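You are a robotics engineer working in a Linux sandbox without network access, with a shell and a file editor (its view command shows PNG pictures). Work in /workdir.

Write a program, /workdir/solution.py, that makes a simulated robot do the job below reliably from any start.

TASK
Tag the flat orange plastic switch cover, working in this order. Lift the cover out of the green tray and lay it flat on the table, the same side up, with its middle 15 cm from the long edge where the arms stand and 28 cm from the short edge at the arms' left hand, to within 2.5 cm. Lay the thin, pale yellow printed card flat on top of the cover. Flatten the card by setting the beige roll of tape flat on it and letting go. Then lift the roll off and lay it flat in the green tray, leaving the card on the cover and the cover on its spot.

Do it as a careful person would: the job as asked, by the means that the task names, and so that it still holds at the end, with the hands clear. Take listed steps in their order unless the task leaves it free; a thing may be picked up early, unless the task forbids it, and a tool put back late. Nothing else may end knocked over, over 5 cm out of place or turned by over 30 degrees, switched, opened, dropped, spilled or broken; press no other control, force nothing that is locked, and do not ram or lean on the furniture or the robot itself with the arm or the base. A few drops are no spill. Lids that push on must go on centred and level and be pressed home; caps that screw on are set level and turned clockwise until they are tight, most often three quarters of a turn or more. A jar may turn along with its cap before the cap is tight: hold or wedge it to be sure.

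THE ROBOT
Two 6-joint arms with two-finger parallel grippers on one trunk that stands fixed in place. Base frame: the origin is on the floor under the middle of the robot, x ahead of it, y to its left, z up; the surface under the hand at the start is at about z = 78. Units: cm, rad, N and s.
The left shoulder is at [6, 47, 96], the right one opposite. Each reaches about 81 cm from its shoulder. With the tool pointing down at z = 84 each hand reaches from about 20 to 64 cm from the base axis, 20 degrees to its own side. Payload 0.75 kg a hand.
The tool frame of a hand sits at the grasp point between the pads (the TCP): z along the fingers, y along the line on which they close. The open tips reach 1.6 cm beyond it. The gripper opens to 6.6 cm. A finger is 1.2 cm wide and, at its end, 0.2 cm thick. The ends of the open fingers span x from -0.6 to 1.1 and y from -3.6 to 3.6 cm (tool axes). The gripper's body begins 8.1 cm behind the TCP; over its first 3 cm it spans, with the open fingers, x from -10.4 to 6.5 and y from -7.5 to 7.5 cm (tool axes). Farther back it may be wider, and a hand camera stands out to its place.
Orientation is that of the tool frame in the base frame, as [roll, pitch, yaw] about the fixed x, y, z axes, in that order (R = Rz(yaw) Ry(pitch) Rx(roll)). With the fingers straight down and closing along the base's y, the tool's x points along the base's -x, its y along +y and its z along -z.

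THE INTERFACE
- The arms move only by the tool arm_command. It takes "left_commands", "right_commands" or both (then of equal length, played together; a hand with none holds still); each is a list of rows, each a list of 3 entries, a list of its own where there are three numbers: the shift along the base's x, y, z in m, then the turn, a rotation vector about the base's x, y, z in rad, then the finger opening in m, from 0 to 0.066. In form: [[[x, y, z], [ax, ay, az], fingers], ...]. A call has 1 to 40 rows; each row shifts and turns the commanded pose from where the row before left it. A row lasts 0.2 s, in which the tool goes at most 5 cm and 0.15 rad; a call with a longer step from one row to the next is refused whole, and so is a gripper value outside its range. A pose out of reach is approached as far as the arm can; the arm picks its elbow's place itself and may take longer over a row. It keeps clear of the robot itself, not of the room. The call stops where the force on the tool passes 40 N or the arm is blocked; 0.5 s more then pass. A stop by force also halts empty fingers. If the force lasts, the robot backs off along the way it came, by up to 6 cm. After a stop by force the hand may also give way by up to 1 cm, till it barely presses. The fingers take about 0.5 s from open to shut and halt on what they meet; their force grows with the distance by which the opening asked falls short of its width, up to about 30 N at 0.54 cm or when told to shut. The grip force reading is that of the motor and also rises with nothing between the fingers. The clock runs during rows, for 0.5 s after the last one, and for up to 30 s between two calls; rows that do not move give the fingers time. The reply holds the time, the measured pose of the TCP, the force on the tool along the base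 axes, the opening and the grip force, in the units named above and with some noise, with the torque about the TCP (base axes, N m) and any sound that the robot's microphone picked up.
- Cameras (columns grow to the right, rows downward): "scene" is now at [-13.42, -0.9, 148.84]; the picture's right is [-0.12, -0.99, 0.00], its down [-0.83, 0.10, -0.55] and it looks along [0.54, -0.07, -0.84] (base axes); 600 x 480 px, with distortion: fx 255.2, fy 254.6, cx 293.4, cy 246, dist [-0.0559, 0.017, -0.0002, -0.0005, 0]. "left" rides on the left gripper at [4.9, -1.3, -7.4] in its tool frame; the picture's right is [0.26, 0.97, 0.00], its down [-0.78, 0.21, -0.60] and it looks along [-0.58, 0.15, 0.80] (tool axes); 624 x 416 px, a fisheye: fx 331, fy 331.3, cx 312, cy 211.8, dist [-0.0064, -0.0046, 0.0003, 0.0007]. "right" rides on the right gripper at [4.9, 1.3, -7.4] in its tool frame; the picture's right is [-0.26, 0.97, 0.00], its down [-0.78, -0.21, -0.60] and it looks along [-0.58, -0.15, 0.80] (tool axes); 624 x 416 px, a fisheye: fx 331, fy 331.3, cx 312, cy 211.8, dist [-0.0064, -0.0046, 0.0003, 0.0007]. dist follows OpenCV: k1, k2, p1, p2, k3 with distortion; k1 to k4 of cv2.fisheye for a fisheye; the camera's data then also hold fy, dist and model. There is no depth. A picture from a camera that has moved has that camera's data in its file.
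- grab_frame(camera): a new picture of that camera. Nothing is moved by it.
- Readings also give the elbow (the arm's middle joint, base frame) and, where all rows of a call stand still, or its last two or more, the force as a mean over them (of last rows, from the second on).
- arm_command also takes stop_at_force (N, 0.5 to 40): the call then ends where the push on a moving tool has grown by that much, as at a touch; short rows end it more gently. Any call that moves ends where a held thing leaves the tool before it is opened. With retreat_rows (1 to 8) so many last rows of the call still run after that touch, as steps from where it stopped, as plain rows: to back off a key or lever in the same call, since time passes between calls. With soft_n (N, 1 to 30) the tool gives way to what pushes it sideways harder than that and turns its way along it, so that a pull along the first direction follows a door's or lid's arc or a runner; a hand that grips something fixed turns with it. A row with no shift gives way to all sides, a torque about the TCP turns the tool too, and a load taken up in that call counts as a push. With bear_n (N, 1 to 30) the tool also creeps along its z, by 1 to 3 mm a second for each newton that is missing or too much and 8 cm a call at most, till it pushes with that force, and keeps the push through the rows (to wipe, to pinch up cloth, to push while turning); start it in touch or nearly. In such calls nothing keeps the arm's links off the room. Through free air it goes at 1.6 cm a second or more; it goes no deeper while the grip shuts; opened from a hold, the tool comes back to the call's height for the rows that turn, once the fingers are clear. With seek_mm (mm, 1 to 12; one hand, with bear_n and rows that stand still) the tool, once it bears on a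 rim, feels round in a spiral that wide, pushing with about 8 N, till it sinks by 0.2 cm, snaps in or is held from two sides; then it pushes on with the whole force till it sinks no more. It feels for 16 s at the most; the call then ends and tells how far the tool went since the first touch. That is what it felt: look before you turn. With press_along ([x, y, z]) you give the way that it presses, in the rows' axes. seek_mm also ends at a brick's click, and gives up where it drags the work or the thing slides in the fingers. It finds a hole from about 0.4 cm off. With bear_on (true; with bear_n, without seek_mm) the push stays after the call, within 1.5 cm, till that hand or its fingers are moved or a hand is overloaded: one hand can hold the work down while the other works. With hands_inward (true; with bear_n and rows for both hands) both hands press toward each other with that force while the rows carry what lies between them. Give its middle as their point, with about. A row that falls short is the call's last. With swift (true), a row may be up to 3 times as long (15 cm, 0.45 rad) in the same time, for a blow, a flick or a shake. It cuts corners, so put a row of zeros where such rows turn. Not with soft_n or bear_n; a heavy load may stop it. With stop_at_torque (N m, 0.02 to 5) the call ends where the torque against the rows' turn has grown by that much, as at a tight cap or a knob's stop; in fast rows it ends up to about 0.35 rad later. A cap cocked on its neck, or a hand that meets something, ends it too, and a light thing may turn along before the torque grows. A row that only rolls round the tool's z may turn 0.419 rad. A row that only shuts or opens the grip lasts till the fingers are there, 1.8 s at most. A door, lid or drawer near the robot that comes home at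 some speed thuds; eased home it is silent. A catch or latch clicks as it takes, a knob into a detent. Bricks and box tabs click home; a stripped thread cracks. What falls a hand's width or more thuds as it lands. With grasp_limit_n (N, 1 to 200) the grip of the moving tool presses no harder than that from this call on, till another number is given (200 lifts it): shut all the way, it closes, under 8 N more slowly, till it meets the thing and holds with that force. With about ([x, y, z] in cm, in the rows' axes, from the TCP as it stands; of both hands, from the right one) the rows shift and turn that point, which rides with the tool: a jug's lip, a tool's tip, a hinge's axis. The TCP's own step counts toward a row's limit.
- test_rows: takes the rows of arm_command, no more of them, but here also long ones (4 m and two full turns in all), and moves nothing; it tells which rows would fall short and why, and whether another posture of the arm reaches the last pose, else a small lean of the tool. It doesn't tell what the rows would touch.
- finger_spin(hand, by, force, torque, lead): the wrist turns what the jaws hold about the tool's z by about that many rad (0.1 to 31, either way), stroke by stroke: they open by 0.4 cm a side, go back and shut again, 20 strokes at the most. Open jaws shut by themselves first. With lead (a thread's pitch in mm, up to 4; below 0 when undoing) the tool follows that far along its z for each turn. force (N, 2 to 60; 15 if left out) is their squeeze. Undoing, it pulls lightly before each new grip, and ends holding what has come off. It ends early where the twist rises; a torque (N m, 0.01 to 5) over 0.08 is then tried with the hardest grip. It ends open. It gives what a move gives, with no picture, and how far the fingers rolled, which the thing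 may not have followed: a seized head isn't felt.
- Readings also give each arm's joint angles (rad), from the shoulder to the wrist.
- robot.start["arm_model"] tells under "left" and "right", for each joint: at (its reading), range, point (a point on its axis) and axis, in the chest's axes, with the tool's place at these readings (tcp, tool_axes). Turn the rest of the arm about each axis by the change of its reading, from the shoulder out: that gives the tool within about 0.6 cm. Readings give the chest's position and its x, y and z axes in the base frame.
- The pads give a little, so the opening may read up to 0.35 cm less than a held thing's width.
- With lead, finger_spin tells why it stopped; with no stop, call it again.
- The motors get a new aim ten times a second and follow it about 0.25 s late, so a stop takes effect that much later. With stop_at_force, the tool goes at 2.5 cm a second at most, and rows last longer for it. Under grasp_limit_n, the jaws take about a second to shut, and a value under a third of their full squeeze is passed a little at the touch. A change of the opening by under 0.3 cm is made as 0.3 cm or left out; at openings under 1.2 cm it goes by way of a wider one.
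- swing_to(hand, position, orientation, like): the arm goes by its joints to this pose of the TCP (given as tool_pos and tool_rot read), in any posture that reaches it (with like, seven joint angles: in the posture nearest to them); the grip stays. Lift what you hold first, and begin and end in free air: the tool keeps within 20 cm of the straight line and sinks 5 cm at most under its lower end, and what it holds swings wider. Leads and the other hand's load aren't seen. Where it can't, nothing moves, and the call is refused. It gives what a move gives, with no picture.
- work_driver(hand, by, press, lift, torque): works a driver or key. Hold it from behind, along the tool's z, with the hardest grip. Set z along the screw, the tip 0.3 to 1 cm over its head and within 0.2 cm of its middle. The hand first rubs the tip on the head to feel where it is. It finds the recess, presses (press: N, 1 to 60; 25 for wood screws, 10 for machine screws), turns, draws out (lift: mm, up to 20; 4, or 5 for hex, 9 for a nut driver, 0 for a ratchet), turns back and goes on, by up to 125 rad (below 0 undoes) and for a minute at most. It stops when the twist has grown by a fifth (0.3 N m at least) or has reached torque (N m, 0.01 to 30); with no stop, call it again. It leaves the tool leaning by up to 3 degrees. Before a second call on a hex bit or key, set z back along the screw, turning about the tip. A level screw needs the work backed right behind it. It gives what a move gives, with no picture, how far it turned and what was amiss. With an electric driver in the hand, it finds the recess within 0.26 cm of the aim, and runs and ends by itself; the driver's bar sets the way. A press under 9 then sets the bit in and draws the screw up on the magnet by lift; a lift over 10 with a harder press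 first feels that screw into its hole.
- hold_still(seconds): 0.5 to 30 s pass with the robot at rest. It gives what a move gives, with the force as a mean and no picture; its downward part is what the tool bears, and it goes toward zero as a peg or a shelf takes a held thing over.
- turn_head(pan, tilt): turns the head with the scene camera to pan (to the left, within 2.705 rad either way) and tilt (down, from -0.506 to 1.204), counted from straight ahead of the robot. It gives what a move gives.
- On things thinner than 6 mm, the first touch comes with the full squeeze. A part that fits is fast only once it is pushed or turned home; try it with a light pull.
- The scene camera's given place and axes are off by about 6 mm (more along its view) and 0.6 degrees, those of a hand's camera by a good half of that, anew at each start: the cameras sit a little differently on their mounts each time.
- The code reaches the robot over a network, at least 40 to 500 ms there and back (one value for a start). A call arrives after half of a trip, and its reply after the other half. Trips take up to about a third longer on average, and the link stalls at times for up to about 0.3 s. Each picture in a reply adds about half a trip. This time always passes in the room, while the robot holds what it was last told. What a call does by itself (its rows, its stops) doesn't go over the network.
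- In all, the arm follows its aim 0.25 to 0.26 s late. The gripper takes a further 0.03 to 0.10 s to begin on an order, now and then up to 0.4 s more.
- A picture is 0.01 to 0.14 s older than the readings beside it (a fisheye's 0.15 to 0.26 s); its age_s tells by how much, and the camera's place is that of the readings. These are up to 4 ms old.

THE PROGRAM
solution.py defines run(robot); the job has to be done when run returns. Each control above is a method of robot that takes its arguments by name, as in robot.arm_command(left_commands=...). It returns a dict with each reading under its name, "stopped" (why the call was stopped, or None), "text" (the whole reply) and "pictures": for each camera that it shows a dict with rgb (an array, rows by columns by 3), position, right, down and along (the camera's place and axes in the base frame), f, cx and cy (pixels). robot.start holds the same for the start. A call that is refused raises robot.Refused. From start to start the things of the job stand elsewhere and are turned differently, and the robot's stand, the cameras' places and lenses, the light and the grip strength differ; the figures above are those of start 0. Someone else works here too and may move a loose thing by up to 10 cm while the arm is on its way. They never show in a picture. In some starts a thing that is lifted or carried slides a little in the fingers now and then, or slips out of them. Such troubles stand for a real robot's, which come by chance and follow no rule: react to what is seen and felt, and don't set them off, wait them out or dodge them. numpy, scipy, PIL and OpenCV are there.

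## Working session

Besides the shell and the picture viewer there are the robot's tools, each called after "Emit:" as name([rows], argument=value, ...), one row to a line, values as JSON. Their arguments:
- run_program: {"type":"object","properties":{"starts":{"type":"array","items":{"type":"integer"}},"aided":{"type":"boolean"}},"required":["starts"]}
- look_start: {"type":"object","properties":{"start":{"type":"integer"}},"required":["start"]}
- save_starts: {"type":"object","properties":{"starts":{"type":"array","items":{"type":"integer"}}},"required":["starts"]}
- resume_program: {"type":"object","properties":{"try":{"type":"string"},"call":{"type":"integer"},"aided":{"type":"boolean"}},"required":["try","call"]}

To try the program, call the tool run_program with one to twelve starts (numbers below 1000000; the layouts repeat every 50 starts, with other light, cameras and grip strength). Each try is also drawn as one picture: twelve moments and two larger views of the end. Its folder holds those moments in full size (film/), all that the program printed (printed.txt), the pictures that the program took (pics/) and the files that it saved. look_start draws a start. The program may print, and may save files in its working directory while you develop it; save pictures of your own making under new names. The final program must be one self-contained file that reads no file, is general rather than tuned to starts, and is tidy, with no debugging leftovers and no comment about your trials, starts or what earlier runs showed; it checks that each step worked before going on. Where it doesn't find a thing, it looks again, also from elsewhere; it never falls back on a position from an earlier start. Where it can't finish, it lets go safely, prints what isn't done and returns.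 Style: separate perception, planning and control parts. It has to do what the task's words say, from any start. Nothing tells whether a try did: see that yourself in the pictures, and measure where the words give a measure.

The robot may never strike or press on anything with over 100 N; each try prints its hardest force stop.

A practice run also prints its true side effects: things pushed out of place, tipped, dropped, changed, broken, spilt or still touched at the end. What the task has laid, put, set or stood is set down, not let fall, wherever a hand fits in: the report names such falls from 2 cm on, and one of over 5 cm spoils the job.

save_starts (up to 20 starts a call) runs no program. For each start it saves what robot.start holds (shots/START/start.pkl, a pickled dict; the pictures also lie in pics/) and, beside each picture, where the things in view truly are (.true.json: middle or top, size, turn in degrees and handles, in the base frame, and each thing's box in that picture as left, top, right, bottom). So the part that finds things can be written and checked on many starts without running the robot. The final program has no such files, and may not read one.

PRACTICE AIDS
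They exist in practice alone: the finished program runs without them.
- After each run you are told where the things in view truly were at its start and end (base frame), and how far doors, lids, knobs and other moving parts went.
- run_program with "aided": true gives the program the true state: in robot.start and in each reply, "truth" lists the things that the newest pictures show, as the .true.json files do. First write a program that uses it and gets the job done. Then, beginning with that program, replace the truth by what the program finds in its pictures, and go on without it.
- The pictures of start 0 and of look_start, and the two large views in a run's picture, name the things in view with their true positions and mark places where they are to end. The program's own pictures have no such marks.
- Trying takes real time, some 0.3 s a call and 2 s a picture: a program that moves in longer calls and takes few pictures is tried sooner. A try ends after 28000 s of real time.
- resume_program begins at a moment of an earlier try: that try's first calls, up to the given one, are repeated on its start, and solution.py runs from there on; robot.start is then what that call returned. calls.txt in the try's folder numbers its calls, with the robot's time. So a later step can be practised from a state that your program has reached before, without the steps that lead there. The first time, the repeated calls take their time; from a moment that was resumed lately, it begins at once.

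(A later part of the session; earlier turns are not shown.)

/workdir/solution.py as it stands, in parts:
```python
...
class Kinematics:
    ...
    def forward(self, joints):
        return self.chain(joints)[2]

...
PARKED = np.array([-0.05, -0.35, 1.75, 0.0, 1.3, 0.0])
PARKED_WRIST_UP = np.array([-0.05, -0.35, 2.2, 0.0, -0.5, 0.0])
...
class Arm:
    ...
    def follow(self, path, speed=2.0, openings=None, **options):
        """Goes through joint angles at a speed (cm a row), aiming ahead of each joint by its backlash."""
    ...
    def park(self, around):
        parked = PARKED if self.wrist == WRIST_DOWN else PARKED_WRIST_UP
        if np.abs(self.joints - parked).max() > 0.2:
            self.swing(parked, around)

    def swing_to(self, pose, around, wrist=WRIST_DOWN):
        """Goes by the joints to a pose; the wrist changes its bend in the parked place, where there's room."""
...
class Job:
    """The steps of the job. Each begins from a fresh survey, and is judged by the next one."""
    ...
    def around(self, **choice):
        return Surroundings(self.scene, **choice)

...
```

```bash
cd /workdir; cut -c1-220 runs/007_start0/printed.txt | head -75; tail -5 runs/007_start0/calls.txt | cut -c1-300; wc -l src/*
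```

```text
   pic 4 scene coverT[52.9, -35.0, 79.7]y0t0z[78.8, 80.6] cardT[63.1, 14.9, 78.0]y21t0z[78.0, 78.0] rollT[45.8, 12.5, 80.4]y174t0z[78.0, 82.8]
SURVEY corner [35.21 21.18 78.  ]y-1 tray[ 18.15 -54.76  -0.  ]y0 cover[ 18.13 -54.97   0.8 ]y-1 card[28.01 -4.5   0.  ]y21 roll[10.81 -7.24 -0.  ]y4
LEG cover right tilt10lo [ 52.62 -34.02  78.8 ]y-2 -> [49.85 -7.01 78.  ]y45
  [5 t10] r at[ 39.23 -48.63 113.54] w6.59 grip 6.6 0.0
  [6 t12] r at[ 48.16 -34.2   89.16] w6.59 swing_to err[-0.26 -0.31 -0.85][-0.4  0.7 -0.1] q [ 0.33  0.3   1.76 -0.08  0.94  0.4 ]
   pic 7 right coverT[52.9, -35.0, 79.7]y0t0z[78.8, 80.6] cardT[63.1, 14.9, 78.0]y21t0z[78.0, 78.0] rollT[45.8, 12.5, 80.4]y174t0z[78.0, 82.8]
  locate cover exp [ 52.62 -34.02  78.8 ]y-2 -> [ 53.05 -34.65  78.8 ]y-2 lean[ 3.   3.4 -3.9] rise-0.05 vis1.00 m1.00 odd1.0
  [8 t15] r at[ 52.02 -34.49  85.81] w6.59 pick err[-0.4   0.14 -0.32][0.1 0.5 0. ]
  [9 t16] r at[ 53.02 -34.57  83.27] w6.59 settle err[0.08 0.07 0.1 ][ 0.3 -0.3  0.2]
   pic 10 right coverT[52.9, -35.0, 79.7]y0t0z[78.8, 80.6] cardT[63.1, 14.9, 78.0]y21t0z[78.0, 78.0] rollT[45.8, 12.5, 80.4]y174t0z[78.0, 82.8]
  locate cover exp [ 53.05 -34.65  78.8 ]y-2 -> [ 52.95 -34.36  78.8 ]y-1 lean[ 2.5  3.6 -3.9] rise-0.13 vis0.78 m1.00 odd0.7
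  [11 t18] r at[ 53.01 -34.47  83.12] w6.59 settle err[ 0.17 -0.11 -0.06][-0.   0.1 -0.2]
  [12 t19] r at[ 52.74 -34.38  83.1 ] w6.59 settle err[-0.1  -0.02 -0.08][-0.2  0.1 -0.2]
   pic 13 right coverT[52.9, -35.0, 79.7]y0t0z[78.8, 80.6] cardT[63.1, 14.9, 78.0]y21t0z[78.0, 78.0] rollT[45.8, 12.5, 80.4]y174t0z[78.0, 82.8]
  locate cover exp [ 52.95 -34.36  78.8 ]y-1 -> [ 52.93 -34.35  78.8 ]y-1 lean[ 2.4  3.7 -3.9] rise-0.15 vis0.82 m1.00 odd0.1
  [14 t21] r at[ 53.05 -34.41  80.7 ] w6.59 pick err[-0.17 -0.05 -0.21][0.3 0.2 0.4]
  [15 t23] r at[ 53.1  -34.42  80.68] w5.89 grip 0.0 30.3
  [16 t28] r at[50.26 -7.59 81.3 ] w5.89 put err[-0.02 -0.36 -0.58][-0.1  0.9 -0.5]
   pic 17 right coverT[50.2, -8.6, 80.7]y47t2z[79.6, 81.8] cardT[63.1, 14.9, 78.0]y21t0z[78.0, 78.0] rollT[45.8, 12.5, 80.4]y174t0z[78.0, 82.8]
  inspect cover rel [-0.04  0.03 -0.03][ 0.2 -0.3  0.4] vis0.68 m0.99 odd0.1
  [18 t30] r at[50.45 -7.23 81.44] w5.89 settle err[ 0.11 -0.02  0.03][-0.   0.1 -0. ]
  [20 t32] r at[50.48 -7.12 81.02] w5.89 touch_down True lowest 78.41 F [-4.54, -4.8, 3.58]
  [21 t34] r at[50.54 -7.09 80.99] w6.59 grip 6.6 0.0
  [22 t37] r at[49.49 -7.86 87.5 ] w6.59 put err[-0.21  0.07 -0.39][-0.6  0.6  0.4]
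   pic 25 scene coverT[50.5, -8.1, 78.9]y49t0z[78.0, 79.8] cardT[63.1, 14.9, 78.0]y21t0z[78.0, 78.0] rollT[45.8, 12.5, 80.4]y174t0z[78.0, 82.8]
SURVEY corner [35.21 21.18 78.  ]y-1 tray[ 18.12 -54.75  -0.  ]y0 cover[ 15.52 -27.95  -0.  ]y49 card[28.01 -4.49  0.  ]y20 roll[10.8  -7.25 -0.  ]y3
DRAG (array([26.  , -2.37,  0.  ]), True, np.float64(22.0))
  [26 t45] l at[ 39.09  48.87 114.34] w6.59 grip 6.6 0.0
  [27 t49] l at[57.67 17.72 85.13] w6.59 swing_to err[ 0.07  0.29 -1.48][0.9 1.1 0.2] q [ 0.52  0.72  1.21 -0.01  0.85  0.8 ]
   pic 28 left coverT[50.5, -8.1, 78.9]y49t0z[78.0, 79.8] cardT[63.1, 14.9, 78.0]y21t0z[78.0, 78.0] rollT[45.8, 12.5, 80.4]y174t0z[78.0, 82.8]
  locate card exp [63.16 16.32 78.  ]y20 -> [63.09 15.26 78.  ]y20 lean[ 0.9 -1.4 -1.4] rise0.03 vis0.94 m1.00 odd0.4
  edge [35.15 20.82 78.  ]y-1 card rel [28.01 -5.19  0.  ]
  [29 t52] l at[61.83 14.25 82.7 ] w0.00 drag_card err[-0.13  0.05 -0.4 ][ 0.3  0.  -0. ]
  [30 t54] l at[61.96 14.11 80.93] w0.00 settle err[-0.   -0.09  0.03][0.1 0.  0.1]
  [34 t59] l at[61.92 14.1  79.7 ] w0.00 touch_down True lowest 78.4 F [-0.26, 1.32, 7.07]
  [40 t68] l at[59.79 16.64 79.68] w0.00 rub [-1.97  2.85  0.  ]
  [41 t70] l at[59.78 16.58 81.96] w0.00 rise err[-0.01 -0.06 -1.72][0.5 0.7 0.1]
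  [42 t73] l at[55.93 18.75 87.23] w6.59 drag_card err[ 0.53 -0.15  0.62][-0.5 -0.6  0.6]
   pic 43 left coverT[50.5, -8.1, 78.9]y49t0z[78.0, 79.8] cardT[60.0, 7.3, 78.0]y20t0z[78.0, 78.0] rollT[45.8, 12.5, 80.4]y174t0z[78.0, 82.8]
  locate card exp [60.96 17.8  78.  ]y20 -> [59.8   7.72 78.  ]y19 lean[ 0.8 -1.4 -1.4] rise0.01 vis0.53 m1.00 odd0.1
  [44 t76] l at[58.56  6.85 83.33] w0.00 drag_card err[-0.11  0.19  0.22][ 0.4 -0.5  0. ]
  [45 t77] l at[58.59  6.53 80.96] w0.00 settle err[-0.08 -0.13  0.05][-0.2  0.   0. ]
  [50 t84] l at[58.89  6.33 79.68] w0.00 touch_down True lowest 78.4 F [4.15, -3.46, 6.67]
  [54 t93] l at[60.42 16.08 79.68] w0.00 rub [1.31 9.65 0.  ]
  [55 t95] l at[60.11 16.19 82.06] w0.00 rise err[-0.31  0.11 -1.62][0.9 1.7 0.1]
  [56 t98] l at[56.12 18.32 87.46] w6.56 drag_card err[ 0.35 -0.25  0.85][-0.4 -0.8  0.2]
   pic 57 left coverT[50.5, -8.1, 78.9]y49t0z[78.0, 79.8] cardT[61.4, 17.0, 78.0]y20t0z[78.0, 78.0] rollT[45.8, 12.5, 80.4]y174t0z[78.0, 82.8]
  locate card exp [61.33 17.47 78.  ]y19 -> [61.43 17.34 78.  ]y18 lean[ 0.8 -1.4 -1.4] rise0.00 vis1.00 m1.00 odd0.0
  edge [35.15 20.92 78.  ]y-1 card rel [26.32 -3.24  0.  ]
  [58 t101] l at[60.01 16.2  83.38] w0.00 drag_card err[-0.29 -0.08  0.28][-0.4  0.   0.3]
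  [59 t102] l at[60.35 16.17 81.03] w0.00 settle err[ 0.05 -0.11  0.13][-0.2 -0.3 -0.1]
  [64 t108] l at[60.58 16.05 79.69] w0.00 touch_down True lowest 78.4 F [0.78, -0.53, 6.67]
  [69 t115] l at[60.32 16.88 79.67] w0.00 rub [-0.31  0.96  0.  ]
  [70 t117] l at[59.94 17.   81.89] w0.00 rise err[-0.38  0.12 -1.78][0.8 1.7 0.1]
  [71 t120] l at[56.05 19.12 87.17] w6.59 drag_card err[ 0.44 -0.15  0.56][-0.4 -0.5  0.1]
   pic 72 left coverT[50.5, -8.1, 78.9]y49t0z[78.0, 79.8] cardT[61.0, 17.8, 78.0]y19t0z[78.0, 78.0] rollT[45.8, 12.5, 80.4]y174t0z[78.0, 82.8]
  locate card exp [61.17 18.17 78.  ]y18 -> [61.06 18.19 78.  ]y18 lean[ 1.  -1.4 -1.4] rise0.02 vis1.00 m1.00 odd0.2
  edge [35.15 20.92 78.  ]y-1 card rel [25.94 -2.39  0.  ]
PINCH az-65 dip8 grip[4.04 3.75 0.  ] cost8.1
Traceback (most recent call last):
  File "solution.py", line 1474, in run
    try: _run(_Robot(robot))
         ~~~~^^^^^^^^^^^^^^^
  File "solution.py", line 1413, in run
    job.lay_card(arm, job.take_card(arm))
                      ~~~~~~~~~~~~~^^^^^
  File "solution.py", line 1368, in take_card
    arm.swing_to(pinch.opened.shifted(-5.0 * forward).raised(5.0), self.around(), WRIST_UP)
    ~~~~~~~~~~~~^^^^^^^^^^^^^^^^^^^^^^^^^^^^^^^^^^^^^^^^^^^^^^^^^^^^^^^^^^^^^^^^^^^^^^^^^^^
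  File "solution.py", line 1447, in g
    r=f(*a,**k); after(r,*a,**k); return r
  File "solution.py", line 1156, in swing_to
    self.reply = self.robot.swing_to(hand=self.side, position=goal.position.tolist(),
                 ~~~~~~~~~~~~~~~~~~~^^^^^^^^^^^^^^^^^^^^^^^^^^^^^^^^^^^^^^^^^^^^^^^^^
69 115.3 s arm_command
70 117.1 s arm_command
71 119.8 s arm_command
72 120.1 s grab_frame
73 124.3 s arm_command
  191 src/00_head.py
  379 src/10_view.py
   67 src/20_kin.py
  193 src/25_plan.py
  182 src/27_card.py
  174 src/30_arm.py
  232 src/40_job.py
 1418 total
```

View /workdir/runs/007_start0/film.png

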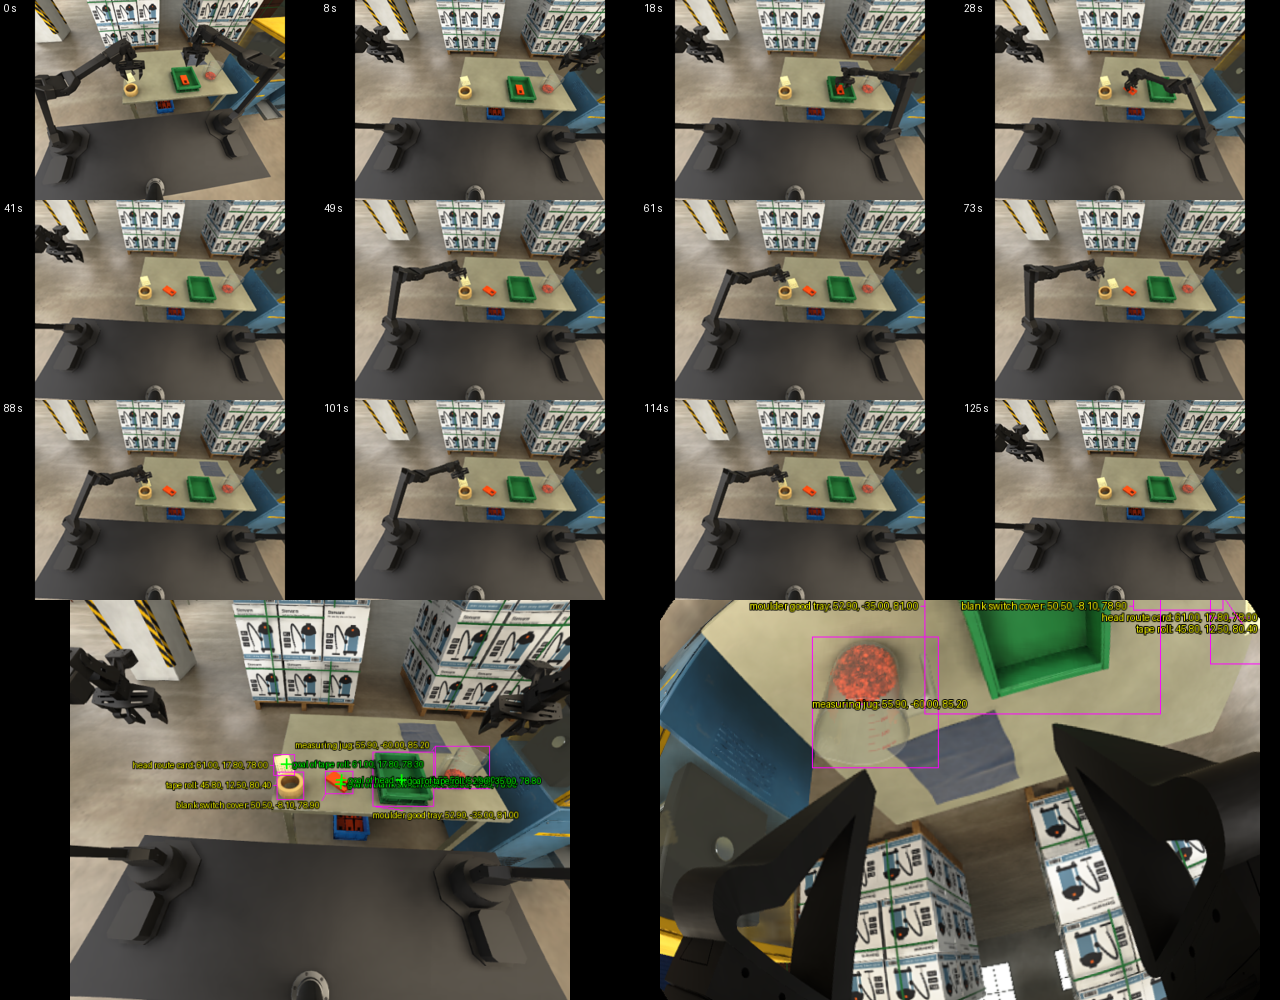

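```bash
cd /workdir; cat > dev/e5.py <<'E'
def run(robot):
    np.set_printoptions(precision=2,suppress=True,linewidth=220)
    job=Job(robot); a=job.arms['left']; a.park(job.around()); print(a.joints)
    for i in range(3):
        a.follow(np.linspace(a.joints,PARKED_WRIST_UP,20)[1:],speed=4); print('up',a.joints,a.reply['time'])
        a.follow(np.linspace(a.joints,PARKED,20)[1:],speed=4); print('down',a.joints,a.reply['time'])
    for q,like in ((PARKED_WRIST_UP,False),(PARKED+[0,0.2,0,0,0,0],True),(PARKED+[0,0.2,0,0,-0.9,0],True),(PARKED+[0,0.2,0,0,-1.7,0],True),(PARKED,True)):
        goal=a.model.forward(q)
        try:
            a.reply=robot.swing_to(hand='left',position=goal.position.tolist(),orientation=Rotation.from_matrix(goal.axes).as_euler('xyz').tolist(),**({'like':np.insert(q,2,0.0).tolist()} if like else {}))
            print('ok',q,a.joints,a.reply['time'])
        except robot.Refused as e: print('refused',q,e)
E
cat src/*.py dev/e5.py > solution.py
```

```text
(no output)
```

Emit:
run_program(starts=[1,2], aided=true)

```text
start 1: the program ran to its end; ended at 32 s after 12 calls; force stops 0; side effects: none; picture: runs/008_start1/film.png
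truly, at the start (base frame, cm): blank switch cover middle [45.0, -39.3, 79.7], turned 0.0 degrees; moulder table top [50.0, -30.0, 78.0], turned 0.0 degrees; head route card middle [58.6, 14.2, 78.0], turned -90.0 degrees; tape roll middle [35.6, 3.9, 80.4], turned 37.0 degrees; moulder good tray top [45.0, -39.3, 78.8], turned 0.0 degrees; moulder good tray middle [45.0, -39.3, 81.0], turned 0.0 degrees
truly, at the end (base frame, cm): blank switch cover middle [45.0, -39.3, 79.7], turned 0.0 degrees; moulder table top [50.0, -30.0, 78.0], turned 0.0 degrees; head route card middle [58.6, 14.2, 78.0], turned -90.0 degrees; tape roll middle [35.6, 3.9, 80.4], turned 37.0 degrees; moulder good tray top [45.0, -39.3, 78.8], turned 0.0 degrees; moulder good tray middle [45.0, -39.3, 81.0], turned 0.0 degrees
[-0.07 -0.34  1.71  0.03  1.33 -0.02]
up [-0.06 -0.35  2.2  -0.01 -0.51  0.01] 7.0
down [-0.05 -0.35  1.75  0.01  1.3  -0.  ] 10.4
up [-0.05 -0.35  2.2  -0.02 -0.49  0.01] 13.7
down [-0.05 -0.35  1.75 -0.    1.3   0.  ] 17.0
up [-0.05 -0.34  2.19  0.01 -0.5  -0.01] 20.3
down [-0.05 -0.35  1.75 -0.    1.3  -0.  ] 23.6
refused [-0.05 -0.35  2.2   0.   -0.5   0.  ] it found no way there; nothing moved
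ok [-0.05 -0.15  1.75  0.    1.3   0.  ] [-0.05 -0.15  1.75  0.    1.3  -0.  ] 25.0
ok [-0.05 -0.15  1.75  0.    0.4   0.  ] [-0.05 -0.15  1.75 -0.01  0.41  0.01] 26.9
ok [-0.05 -0.15  1.75  0.   -0.4   0.  ] [-0.05 -0.15  1.75  0.01 -0.38 -0.01] 28.7
ok [-0.05 -0.35  1.75  0.    1.3   0.  ] [-0.05 -0.33  1.75  0.    1.3   0.  ] 31.5

start 2: the program ran to its end; ended at 30 s after 12 calls; force stops 0; side effects: none; picture: runs/008_start2/film.png
truly, at the start (base frame, cm): blank switch cover middle [47.9, -30.0, 79.7], turned 0.0 degrees; moulder table top [50.0, -25.0, 78.0], turned 0.0 degrees; head route card middle [53.1, 17.6, 78.0], turned 103.0 degrees; tape roll middle [38.7, 13.7, 80.4], turned -118.0 degrees; moulder good tray top [47.9, -30.0, 78.8], turned 0.0 degrees; moulder good tray middle [47.9, -30.0, 81.0], turned 0.0 degrees
truly, at the end (base frame, cm): blank switch cover middle [47.9, -30.0, 79.7], turned 0.0 degrees; moulder table top [50.0, -25.0, 78.0], turned 0.0 degrees; head route card middle [53.1, 17.6, 78.0], turned 103.0 degrees; tape roll middle [38.7, 13.7, 80.4], turned -118.0 degrees; moulder good tray top [47.9, -30.0, 78.8], turned 0.0 degrees; moulder good tray middle [47.9, -30.0, 81.0], turned 0.0 degrees
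[-0.06 -0.34  1.72  0.02  1.32 -0.02]
up [-0.06 -0.36  2.21 -0.02 -0.5   0.02] 7.1
down [-0.05 -0.35  1.75 -0.    1.3   0.  ] 10.5
up [-0.05 -0.34  2.07  0.12  0.02 -0.13] 13.0
down [-0.06 -0.35  1.74  0.    1.3  -0.01] 15.4
up [-0.04 -0.36  2.21  0.01 -0.49 -0.01] 18.7
down [-0.04 -0.35  1.76 -0.    1.29  0.01] 21.9
refused [-0.05 -0.35  2.2   0.   -0.5   0.  ] it found no way there; nothing moved
ok [-0.05 -0.15  1.75  0.    1.3   0.  ] [-0.05 -0.15  1.76  0.    1.3  -0.01] 23.1
ok [-0.05 -0.15  1.75  0.    0.4   0.  ] [-0.05 -0.15  1.76 -0.01  0.41  0.01] 25.0
ok [-0.05 -0.15  1.75  0.   -0.4   0.  ] [-0.05 -0.15  1.76 -0.   -0.38 -0.  ] 26.7
ok [-0.05 -0.35  1.75  0.    1.3   0.  ] [-0.05 -0.33  1.75 -0.    1.29  0.  ] 29.4
```

```bash
cd /workdir; ls; ls dev runs; cat dev/build.sh; cat src/00_head.py src/10_view.py
```

```text
dev
pics
runs
shots
solution.py
src
start0
dev:
L.py
base0.py
base1.py
build.sh
e1.py
e2.py
e3.py
e4.py
e5.py
hooks.py
kin0.py
lib0.py
mont.py
mp.py
summ.py
t1.py
t10.py
t11.py
t12.py
t13.py
t14.py
t15.py
t2.py
t3.py
t4.py
t5.py
t6.py
t7.py
t8.py
t9.py
xarm.py

runs:
003_start0
004_start0
005_start0
006_start1
006_start2
006_start3
006_start4
007_start0
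008_start1
008_start2
#!/bin/sh
cd /workdir; if [ "$1" = final ]; then cat src/*.py > solution.py; else cat src/*.py dev/hooks.py > solution.py; fi; python3 -c "import ast;ast.parse(open('solution.py').read())"; wc -l solution.py
"""Tag the switch cover: cover onto its spot, card onto the cover, flatten it with the roll, roll into the tray.

The file has four parts: geometry and the sizes of things, perception, planning, control.
Lengths are in cm and angles in rad, in the robot's base frame, unless a name says otherwise.
"""
from dataclasses import dataclass
from itertools import product

import cv2
import numpy as np
from scipy.ndimage import gaussian_filter1d, maximum_filter1d
from scipy.optimize import least_squares
from scipy.spatial.transform import Rotation

# ======================================================================================================
# Geometry and the sizes of things
# ======================================================================================================

UP = np.array([0.0, 0.0, 1.0])
TABLE_Z = 78.0
SPOT_FROM_NEAR_EDGE = 15.0
SPOT_FROM_LEFT_EDGE = 28.0
EDGE_ROUNDING = 0.3             # the table's edge lies this far beyond where its top's colour ends
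FULL_OPENING = 6.6
FINGER_X = (-0.07, 0.97)        # a fingertip's span along the tool's x
TIP = 1.6                       # how far the fingertips reach beyond the TCP


def turn(vector):
    return Rotation.from_rotvec(vector).as_matrix()


def turn_vector(axes):
    return Rotation.from_matrix(axes).as_rotvec()


def about_z(angle):
    c, s = np.cos(angle), np.sin(angle)
    return np.array([[c, -s, 0.0], [s, c, 0.0], [0.0, 0.0, 1.0]])


def about_y(angle):
    c, s = np.cos(angle), np.sin(angle)
    return np.array([[c, 0.0, s], [0.0, 1.0, 0.0], [-s, 0.0, c]])


def heading(angle):
    return np.array([np.cos(angle), np.sin(angle), 0.0])


def wrap(angle, period=2 * np.pi):
    return (angle + period / 2) % period - period / 2


def unit(vectors):
    return vectors / (np.linalg.norm(vectors, axis=-1, keepdims=True) + 1e-12)


def flat_distance(a, b):
    return float(np.hypot(a[0] - b[0], a[1] - b[1]))


def corner_distance(a, b):
    """Signed distance from a corner, given the signed distances from its two faces."""
    return np.hypot(np.maximum(a, 0.0), np.maximum(b, 0.0)) + np.minimum(np.maximum(a, b), 0.0)


def box_points(*spans):
    return np.array(list(product(*(np.linspace(low, high, 1 + int(np.ceil((high - low) / 2.6))) for low, high in spans))))


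@dataclass
class Pose:
    """A position and three axes (the columns of a rotation matrix)."""
    position: np.ndarray
    axes: np.ndarray

    @staticmethod
    def flat(x, y, z, yaw=0.0):
        return Pose(np.array([x, y, z], float), about_z(yaw))

    def __matmul__(self, other):
        return Pose(self.place(other.position), self.axes @ other.axes)

    def inverse(self):
        return Pose(-self.axes.T @ self.position, self.axes.T)

    def place(self, points):
        return np.asarray(points, float) @ self.axes.T + self.position

    def local(self, points):
        return (np.asarray(points, float) - self.position) @ self.axes

    def shifted(self, shift):
        return Pose(self.position + shift, self.axes)

    def raised(self, height):
        return self.shifted(height * UP)

    def toward(self, other, share):
        swing = turn_vector(other.axes @ self.axes.T)
        return Pose(self.position + share * (other.position - self.position), turn(share * swing) @ self.axes)

    @property
    def yaw(self):
        return float(np.arctan2(self.axes[1, 0] - self.axes[0, 1], self.axes[0, 0] + self.axes[1, 1]))

    @property
    def tilt(self):
        return float(np.arccos(np.clip(self.axes[2, 2], -1.0, 1.0)))

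    def levelling(self):
        """The smallest rotation that makes this pose's z axis vertical."""
        return turn(unit(np.cross(self.axes[:, 2], UP)) * self.tilt)


@dataclass(frozen=True)
class Shape:
    """A box or an upright cylinder, perhaps hollow above a floor; its frame sits in the middle of its underside."""
    name: str
    length: float
    width: float
    height: float
    round: bool = False
    hollow: object = None
    floor: float = 0.0

    def rim(self, z):
        if self.round:
            angles = np.linspace(0.0, 2 * np.pi, 40, endpoint=False)
            flat = np.c_[np.cos(angles), np.sin(angles)] * self.width / 2
        else:
            flat = np.array([[1, 1], [-1, 1], [-1, -1], [1, -1]]) * [self.length / 2, self.width / 2]
        return np.c_[flat, np.full(len(flat), z)]

    @property
    def corners(self):
        return np.vstack([self.rim(0.0), self.rim(self.height)]) if self.height else self.rim(0.0)

    @property
    def skeleton(self):
        """Points spread over the whole shape."""
        if self.round:
            return self.corners
        return box_points((-self.length / 2, self.length / 2), (-self.width / 2, self.width / 2), (0.0, self.height))

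    def side_distance(self, points):
        """Signed distance of points (in the shape's frame) from its footprint, seen from above."""
        flat = np.asarray(points, float)[..., :2]
        if self.round:
            return np.linalg.norm(flat, axis=-1) - self.width / 2
        return corner_distance(*np.moveaxis(np.abs(flat) - [self.length / 2, self.width / 2], -1, 0))

    def distance(self, points):
        """Signed distance of points (in the shape's frame) from its surface."""
        points = np.asarray(points, float)
        solid = corner_distance(self.side_distance(points), np.abs(points[..., 2] - self.height / 2) - self.height / 2)
        return np.maximum(solid, -self.hollow.distance(points - self.floor * UP)) if self.hollow else solid


COVER = Shape("cover", 11.0, 6.0, 1.8)
CARD = Shape("card", 12.7, 7.6, 0.0)
ROLL = Shape("roll", 11.0, 11.0, 4.8, round=True, hollow=Shape("bore", 7.6, 7.6, 40.0, round=True), floor=-10.0)
TRAY = Shape("tray", 26.0, 20.0, 6.0, hollow=Shape("well", 22.0, 16.0, 40.0), floor=0.8)
TABLE = Shape("table", 60.0, 100.0, 4.0)


@dataclass
class Scene:
    """The things' poses and the table's near left corner, whose x runs along the left edge and y off the table."""
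    corner: Pose
    poses: dict

    @property
    def table(self):
        return self.corner @ Pose.flat(TABLE.length / 2, -TABLE.width / 2, -TABLE.height)

    @property
    def spot(self):
        return self.corner.place([SPOT_FROM_NEAR_EDGE, -SPOT_FROM_LEFT_EDGE, 0.0])

    def shifted(self, shift):
        return Scene(self.corner.shifted(shift), {shape: pose.shifted(shift) for shape, pose in self.poses.items()})

    def support(self, shape, position):
        """What a thing with its middle at this position would lie on, and at which height."""
        if shape is not TRAY and TRAY in self.poses and TRAY.side_distance(self.poses[TRAY].local(position)) < 0:
            return TRAY, TABLE_Z + TRAY.floor
        if shape in (CARD, ROLL) and COVER in self.poses and COVER.side_distance(self.poses[COVER].local(position)) < 0:
            return COVER, self.poses[COVER].position[2] + COVER.height
        return TABLE, TABLE_Z
# ======================================================================================================
# Perception
# ======================================================================================================

class View:
    """One picture together with its camera."""

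    def __init__(self, picture, offset=0.0):
        self.rgb = np.asarray(picture["rgb"], np.float32)
        self.rows, self.columns = self.rgb.shape[:2]
        axes = np.array([picture["right"], picture["down"], picture["along"]], float).T
        self.camera = Pose(np.asarray(picture["position"], float) + offset, turn(turn_vector(axes)))
        self.focal = float(picture["f"])
        self.matrix = np.array([[self.focal, 0, picture["cx"]],
                                [0, picture.get("fy", self.focal), picture["cy"]], [0, 0, 1]], float)
        self.dist = np.asarray(picture["dist"], float)
        self.fisheye = picture.get("model") == "fisheye"
        smooth = cv2.GaussianBlur(self.rgb, (0, 0), 0.8)
        self.logs = np.log(smooth + 8.0)
        brightest, dimmest = smooth.max(axis=2), smooth.min(axis=2)
        black = (brightest < 0.3 * np.percentile(brightest, 90)) & (brightest - dimmest < 0.25 * brightest + 3)
        self.hidden = cv2.morphologyEx(black.astype(np.uint8), cv2.MORPH_OPEN, np.ones((5, 5), np.uint8)) > 0

    def project(self, points):
        local = self.camera.local(points)
        sideways = np.hypot(local[..., 0], local[..., 1]) + 1e-9
        angle = np.minimum(np.arctan2(sideways, local[..., 2]), 1.4 if self.fisheye else 1.1)
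        if self.fisheye:
            radius = angle * np.polyval([*self.dist[3::-1], 1.0], angle ** 2)
        else:
            radius = np.tan(angle) * np.polyval([*self.dist[[4, 1, 0]], 1.0], np.tan(angle) ** 2)
        return local[..., :2] * (radius / sideways)[..., None] * np.diag(self.matrix)[:2] + self.matrix[:2, 2]

    def rays(self, pixels):
        undistort = cv2.fisheye.undistortPoints if self.fisheye else cv2.undistortPoints
        flat = undistort(np.asarray(pixels, float).reshape(-1, 1, 2), self.matrix, self.dist)[:, 0]
        return unit(np.c_[flat, np.ones(len(flat))]) @ self.camera.axes.T

    def on_plane(self, pixels, plane):
        """Where the pixels' rays meet the x-y plane of a pose, in that pose's frame."""
        origin, rays = plane.local(self.camera.position), self.rays(pixels) @ plane.axes
        reach = -origin[2] / np.where(rays[:, 2] * origin[2] < -1e-3, rays[:, 2], -1e-3 * np.sign(origin[2]))
        return origin + reach[:, None] * rays

    def inside(self, pixels, margin=0.0):
        return np.all((pixels >= margin) & (pixels <= np.array([self.columns, self.rows]) - 1 - margin), axis=-1)

    @staticmethod
    def sample(image, pixels):
        """Interpolated values of an image at a two-dimensional array of pixels."""
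        pixels = np.asarray(pixels, np.float32)
        return cv2.remap(image.astype(np.float32), pixels[..., 0], pixels[..., 1], cv2.INTER_LINEAR,
                         borderMode=cv2.BORDER_REPLICATE)


def colour_map(view, shape):
    """A map that is high on the thing, and the levels at which to try cutting it."""
    red, green, blue = np.moveaxis(view.logs, 2, 0)
    warm = red - blue
    if shape is COVER:
        return np.where(view.hidden, 0.0, red - green), (0.5, 0.3)
    if shape is TRAY:
        return green - np.maximum(red, blue), (0.2,)
    plain = ~view.hidden & (np.abs(red - green) < 0.25) & (np.abs(warm - 0.2) < 0.45)
    usual = float(np.median(warm[plain])) if plain.any() else 0.2
    if shape is ROLL:
        beige = ~view.hidden & (red - green > -0.12) & (red - green < 0.4 * warm + 0.15)
        return np.where(beige, warm, usual), usual + np.array([0.3, 0.42, 0.2])
    size = 5 if view.fisheye else 3
    bright = cv2.morphologyEx(green, cv2.MORPH_CLOSE, np.ones((size, size), np.uint8))
    bright[view.hidden | (warm > usual + 0.38)] = 0.0
    return bright, np.percentile(bright, 99.97) - np.array([0.06, 0.12, 0.2, 0.3, 0.42])


def edge_shift(view, pixels, normals):
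    """How far along its normal each pixel is from where the colour is halfway between both sides."""
    half = 3.0 if view.fisheye else 2.0
    steps = np.linspace(-half, half, 13)
    colours = view.sample(view.rgb, pixels[:, None] + steps[:, None] * normals[:, None])
    change = colours[:, :1] - colours[:, -1:]
    share = ((colours - colours[:, -1:]) * change).sum(axis=2) / ((change ** 2).sum(axis=2) + 1e-6)
    share = np.clip(share, 0.0, 1.0)
    return (share[:, 1:] + share[:, :-1]).mean(axis=1) * half - half


def outward(pixels, stride):
    """Outward normals of a closed chain of pixels."""
    along = np.roll(pixels, -stride, axis=0) - np.roll(pixels, stride, axis=0)
    sense = np.sign(cv2.contourArea(pixels.astype(np.float32), oriented=True))
    return sense * unit(np.c_[along[:, 1], -along[:, 0]])


def border(view, contour):
    """Sub-pixel points of a contour, without those at the picture's edge or next to the robot."""
    pixels = contour[:, 0].astype(float)
    normals = outward(pixels, 3)
    pixels += 0.5 * normals
    beyond = pixels[:, None] + np.array([1.0, 2.5, 4.0])[:, None] * normals[:, None]
    keep = view.inside(pixels, 4.0) & (view.sample(view.hidden, beyond).max(axis=1) < 0.5)
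    return (pixels + np.clip(edge_shift(view, pixels, normals), -1.2, 2.0)[:, None] * normals)[keep]


def cone(view, points):
    """The directions, in order, that outline a convex set of points as the camera sees it."""
    rays = unit(points - view.camera.position)
    middle = unit(rays.mean(axis=0))
    across = unit(np.cross(middle, view.camera.axes[:, 1]))
    flat = np.c_[rays @ across, rays @ np.cross(middle, across)] / (1.0 + rays @ middle)[:, None]
    depth = np.maximum(rays @ middle, 0.05)
    order = cv2.convexHull((flat * ((1.0 + depth) / depth)[:, None] * 1000).astype(np.float32), returnPoints=False)
    return rays[order[:, 0]]


def cone_gap(view, points, rays):
    """By how many pixels the rays pass outside (+) or inside (-) the outline of a convex set of points."""
    outline = cone(view, points)
    return view.focal * (rays @ unit(np.cross(np.roll(outline, -1, axis=0), outline)).T).max(axis=1)


def outline_pixels(view, points, count=120):
    """Evenly spaced pixels on the outline of a convex set of points."""
    outline = cone(view, points)
    outline = np.vstack([outline, outline[:1]])
    run = np.r_[0.0, np.cumsum(np.linalg.norm(np.diff(outline, axis=0), axis=1))]
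    stations = np.linspace(0.0, run[-1], count, endpoint=False)
    return view.project(view.camera.position + np.column_stack([np.interp(stations, run, c) for c in outline.T]))


def finger_corners(opening, side, back=-2.0):
    """Corners of one wedge-shaped finger (side is +1 or -1) in the tool frame, from its tip to z = back."""
    share = (TIP - back) / 3.6
    tip = [[x, side * opening / 2, TIP] for x in FINGER_X]
    root = [[x + share * dx, side * (opening / 2 + share * dy), back]
            for x, dx in zip(FINGER_X, (-1.22, 0.58)) for dy in (0.32, 2.07)]
    return np.array(tip + root)


def silhouette(view, points):
    """The pixels that a convex set of points covers."""
    outline = np.round(outline_pixels(view, points)).astype(np.int32)
    return cv2.fillPoly(np.zeros(view.hidden.shape, np.uint8), [outline], 1) > 0


def hide_fingers(view, tool, opening):
    for side in (-1, 1):
        view.hidden |= silhouette(view, tool.place(finger_corners(opening, side, back=-4.5)))


def camera_offset(view, tool, opening):
    """How far a hand's camera sits from its given place (tool axes), judged by the open fingertips; or None."""
    fingers = [tool.place(finger_corners(opening, side)) for side in (-1, 1)]
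    value = view.logs.max(axis=2)

    def tip_outlines(offset):
        for corners in fingers:
            corners = corners - tool.axes @ offset
            pixels = outline_pixels(view, corners, 160)
            near = np.linalg.norm(pixels - view.project(corners[:2].mean(axis=0)), axis=1) < 55
            yield corners, pixels[near], outward(pixels, 1)[near]

    def contrast(pixels, normals, depth):
        return np.clip(view.sample(value, pixels + depth * normals) - view.sample(value, pixels - depth * normals),
                       -0.5, 0.5)

    shifts = np.array(list(product(np.arange(-44.0, 45.0, 2.0), repeat=2)))
    edges = []
    for _, pixels, normals in tip_outlines(np.zeros(3)):
        scores = sum(contrast(pixels + shifts[:, None], normals, depth).mean(axis=1) for depth in (2.5, 5.0))
        edges.append(pixels + shifts[np.argmax(scores)])
    offset = np.zeros(3)
    for _ in range(4):
        rays = [view.rays(edge) for edge in edges]
        offset = least_squares(lambda o: np.concatenate([cone_gap(view, corners - tool.axes @ o, r)
                                                         for corners, r in zip(fingers, rays)] + [o / 0.3]),
                               offset, loss="soft_l1", x_scale=0.1).x
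        outlines = list(tip_outlines(offset))
        edges = [p + edge_shift(view, p, n)[:, None] * n for _, p, n in outlines]
    agreed = [np.mean((np.abs(edge_shift(view, p, n)) < 1.0) & (contrast(p[None], n, 2.5)[0] > 0.2))
              for _, p, n in outlines]
    return offset if min(agreed) > 0.7 else None


@dataclass
class Sighting:
    """A thing's fitted pose, the share of its outline in view, how much of that matched, and how odd the pose is."""
    pose: Pose
    visible: float
    matched: float
    oddness: float

    @property
    def merit(self):
        return self.visible * self.matched ** 3 - 0.02 * self.oddness ** 2


@dataclass
class Expectation:
    """Where a thing should show, and by how much it may be off: sideways, in height, and in tilt about a pivot."""
    pose: Pose
    sideways: float
    height: float = 0.01
    tilt: float = 0.001
    pivot: np.ndarray = None


def fit_pose(view, shape, rays, start, expected):
    """The pose near start whose outline passes through the rays, and its oddness in standard deviations."""
    corners = shape.corners
    rays = rays[::1 + len(rays) // 250]
    pivot = start.position if expected.pivot is None else expected.pivot
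    spread = np.array([10.0, 10.0, expected.height, expected.tilt, expected.tilt, 1.0])

    def pose_of(change):
        lean = turn(start.axes @ [change[3], change[4], 0.0])
        return Pose(pivot + lean @ (start.position + start.axes @ change[:3] - pivot),
                    lean @ start.axes @ about_z(change[5]))

    def errors(change, softness):
        gaps = cone_gap(view, pose_of(change).place(corners), rays)
        return np.r_[np.sign(gaps) * softness * np.sqrt(np.log1p((gaps / softness) ** 2)), change / spread]

    change = np.zeros(6)
    for softness in (6.0, 2.0, 0.7):
        change = least_squares(errors, change, args=(softness,), x_scale=[1, 1, 1, 0.1, 0.1, 0.1],
                               max_nfev=15, ftol=1e-4).x
    return pose_of(change), float(np.linalg.norm((change / spread)[2:5]))


def agreement(view, shape, pose, pixels):
    """The share of a pose's outline that is in view, and the share of that which lies on the border pixels."""
    predicted = outline_pixels(view, pose.place(shape.corners))
    hidden = cv2.dilate(view.hidden.astype(np.uint8), np.ones((9, 9), np.uint8))
    visible = view.inside(predicted, 5.0) & (view.sample(hidden, [predicted])[0] < 0.5)
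    nearest = np.linalg.norm(predicted[:, None] - pixels[None], axis=2).min(axis=1)
    matched = nearest[visible] < (2.0 if view.fisheye else 1.3)
    return float(visible.mean()), float(matched.mean()) if visible.any() else 0.0


def first_guesses(view, shape, contour, expected):
    """Rough poses from a blob's footprint; none if the blob has the wrong size."""
    plane = expected @ Pose.flat(0, 0, shape.height / 2)
    flat = view.on_plane(cv2.convexHull(contour)[:, 0], plane)[:, :2].astype(np.float32)
    middle, sides, degrees = cv2.minAreaRect(flat)
    if not (0.25 * shape.length * shape.width < sides[0] * sides[1] and max(sides) < 1.6 * shape.length + shape.height):
        return []
    yaws = [wrap(np.radians(degrees + 90 * k), np.pi) for k in (0, 1) if sides[k] > 0.75 * sides[1 - k]]
    return [expected @ Pose.flat(*middle, 0.0, yaw) for yaw in ([0.0] if shape.round else yaws)]


def find(view, shape, expected):
    """Looks for a thing around its expected pose; gives the best sighting or None."""
    values, levels = colour_map(view, shape)
    best = None
    for level in levels:
        mask = cv2.morphologyEx((values > level).astype(np.uint8), cv2.MORPH_OPEN, np.ones((3, 3), np.uint8))
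        contours = [c for c in cv2.findContours(mask, cv2.RETR_EXTERNAL, cv2.CHAIN_APPROX_NONE)[0] if len(c) > 20]
        guesses = [guess for contour in contours for guess in first_guesses(view, shape, contour, expected.pose)
                   if np.linalg.norm(guess.position - expected.pose.position) < expected.sideways + shape.width / 2]
        for guess in guesses + ([expected.pose] if view.fisheye else []):
            borders = [border(view, contour) for contour in contours
                       if cone_gap(view, guess.place(shape.corners), view.rays(contour[::5])).min() < 2.0]
            pixels = np.vstack(borders + [np.zeros((0, 2))])
            if len(pixels) < 20:
                continue
            pose, oddness = fit_pose(view, shape, view.rays(pixels), guess, expected)
            sighting = Sighting(pose, *agreement(view, shape, pose, pixels), oddness)
            near = np.hypot(*expected.pose.local(pose.position)[:2]) < expected.sideways
            if near and oddness < 4.0 and (best is None or sighting.merit > best.merit):
                best = sighting
        if best is not None and best.matched > 0.95:
            break
    return best if best is not None and best.matched > 0.7 and best.visible > 0.3 else None


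def find_edge(view, guess, half_length, reach):
    """The first straight change of colour met on the way out along guess's y, as a pose like guess; or None."""
    along, across = np.linspace(-half_length, half_length, 61), np.arange(-reach, reach, 0.1)
    strip = np.stack([*np.meshgrid(along, across, indexing="ij"), np.zeros((len(along), len(across)))], axis=-1)
    angles = np.radians(np.arange(-7.0, 7.1, 0.5) if view.fisheye else np.arange(-2.0, 2.1, 0.25))
    blur = 2.5
    strengths = []
    for angle in angles:
        pixels = view.project((guess @ Pose.flat(0, 0, 0, angle)).place(strip))
        seen = ~maximum_filter1d(~view.inside(pixels, 2.0) | (view.sample(view.hidden, pixels) > 0), 15, axis=1)
        slopes = gaussian_filter1d(view.sample(view.logs, pixels), blur, axis=1, order=1)
        changes = np.sort(np.where(seen, np.linalg.norm(slopes, axis=2) * blur * np.sqrt(2 * np.pi), np.inf), axis=0)
        count = seen.sum(axis=0)
        strengths.append(np.where(count >= (18 if view.fisheye else 40), changes[count // 4, np.arange(len(across))], 0.0))
    strengths = np.array(strengths)
    threshold = max(0.06, 0.4 * strengths.max())
    if strengths.max() <= threshold:
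        return None
    onset = np.argmax(strengths.max(axis=0) > threshold)
    best = np.argmax(strengths[:, onset:onset + 25].max(axis=1))
    peak = np.argmax((strengths[best] > threshold) & (strengths[best] == maximum_filter1d(strengths[best], 5)))
    peak = min(peak, np.argmax(strengths[best] > 0.7 * threshold) + 7)
    return guess @ Pose.flat(0, 0, 0, angles[best]) @ Pose.flat(0.0, across[peak], 0.0)


def find_corner(view):
    """The table's near left corner in a picture from the head, or None."""
    near = find_edge(view, Pose.flat(36.0, -12.0, TABLE_Z, np.pi / 2), 32.0, 11.0)
    left = near and find_edge(view, Pose.flat(near.position[0] + 28.0, 32.0, TABLE_Z), 26.0, 22.0)
    if not left:
        return None
    back = near.local(left.position)[1] / (near.axes[:, 1] @ left.axes[:, 0])
    return Pose.flat(*left.place([-back, 0.0, 0.0]), (left.yaw + near.yaw - np.pi / 2) / 2)


def find_lying(view, shape, scene):
    """A thing's pose, wherever it lies on the table, in the tray or on the cover; or None."""
    sighting = find(view, shape, Expectation(scene.corner @ Pose.flat(25.0, -35.0, 0.0), 50.0))
    if sighting is not None:
        position = sighting.pose.position
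        _, height = scene.support(shape, position + (view.camera.position - position) * 0.02)
        if height > TABLE_Z:
            sighting = find(view, shape, Expectation(Pose.flat(*position[:2], height, sighting.pose.yaw), 5.0))
    return sighting and Pose.flat(*sighting.pose.position, sighting.pose.yaw)


def table_view(picture):
    """The table's corner in a picture from the head (or None), and the view with all but the table hidden."""
    view = View(picture)
    corner = find_corner(view)
    if corner is not None:
        view.hidden |= ~silhouette(view, corner.place(box_points((-1.5, TABLE.length), (-85.0, 9.0), (0.0, 8.0))))
    return corner, view


@dataclass
class Bias:
    """How a hand truly lies compared with its readings: leaning about the TCP, and a little higher."""
    lean: np.ndarray
    rise: float

    def true(self, reading):
        return Pose(reading.position + self.rise * UP, self.lean @ reading.axes)

    def reading(self, pose):
        return Pose(pose.position - self.rise * UP, self.lean.T @ pose.axes)


@dataclass
class Doubt:
    """How far a thing may show from where it's expected: sideways, in height and in tilt."""
    sideways: float
    height: float
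    tilt: float


FIRST_LOOK = Doubt(13.0, 0.5, 0.08)
LATER_LOOK = Doubt(11.0, 0.2, 0.02)


def locate(view, reading, bias, shape, pose, doubt):
    """Sees a thing that lies level at a known height, from a hand. Gives its pose and the hand's bias, or None.

    What looks tilted or too high is put down to the hand, and so is a small turn at a first look.
    """
    expected = reading @ bias.true(reading).inverse() @ pose
    sighting = find(view, shape, Expectation(expected, doubt.sideways, doubt.height, doubt.tilt, reading.position))
    if sighting is None:
        return None
    lean = Pose(reading.position, bias.lean @ sighting.pose.axes).levelling() @ bias.lean
    turned = 0.0 if shape.round else wrap(Pose(reading.position, lean @ sighting.pose.axes).yaw - pose.yaw, np.pi)
    if doubt is FIRST_LOOK and abs(turned) < 0.17:
        lean, turned = about_z(-turned) @ lean, 0.0
    x, y, z = reading.position + lean @ (sighting.pose.position - reading.position)
    return Pose.flat(x, y, pose.position[2], pose.yaw + turned), Bias(lean, pose.position[2] - z)


def inspect(view, shape, expected, doubt):
    """The pose of a thing that may be tilted or raised, turned as little from the expected pose as its looks allow."""
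    sighting = find(view, shape, Expectation(expected, doubt.sideways, doubt.height, doubt.tilt))
    if sighting is None:
        return None
    turned = (expected.inverse() @ sighting.pose).yaw
    return sighting.pose @ Pose.flat(0, 0, 0, (0.0 if shape.round else wrap(turned, np.pi)) - turned)
```

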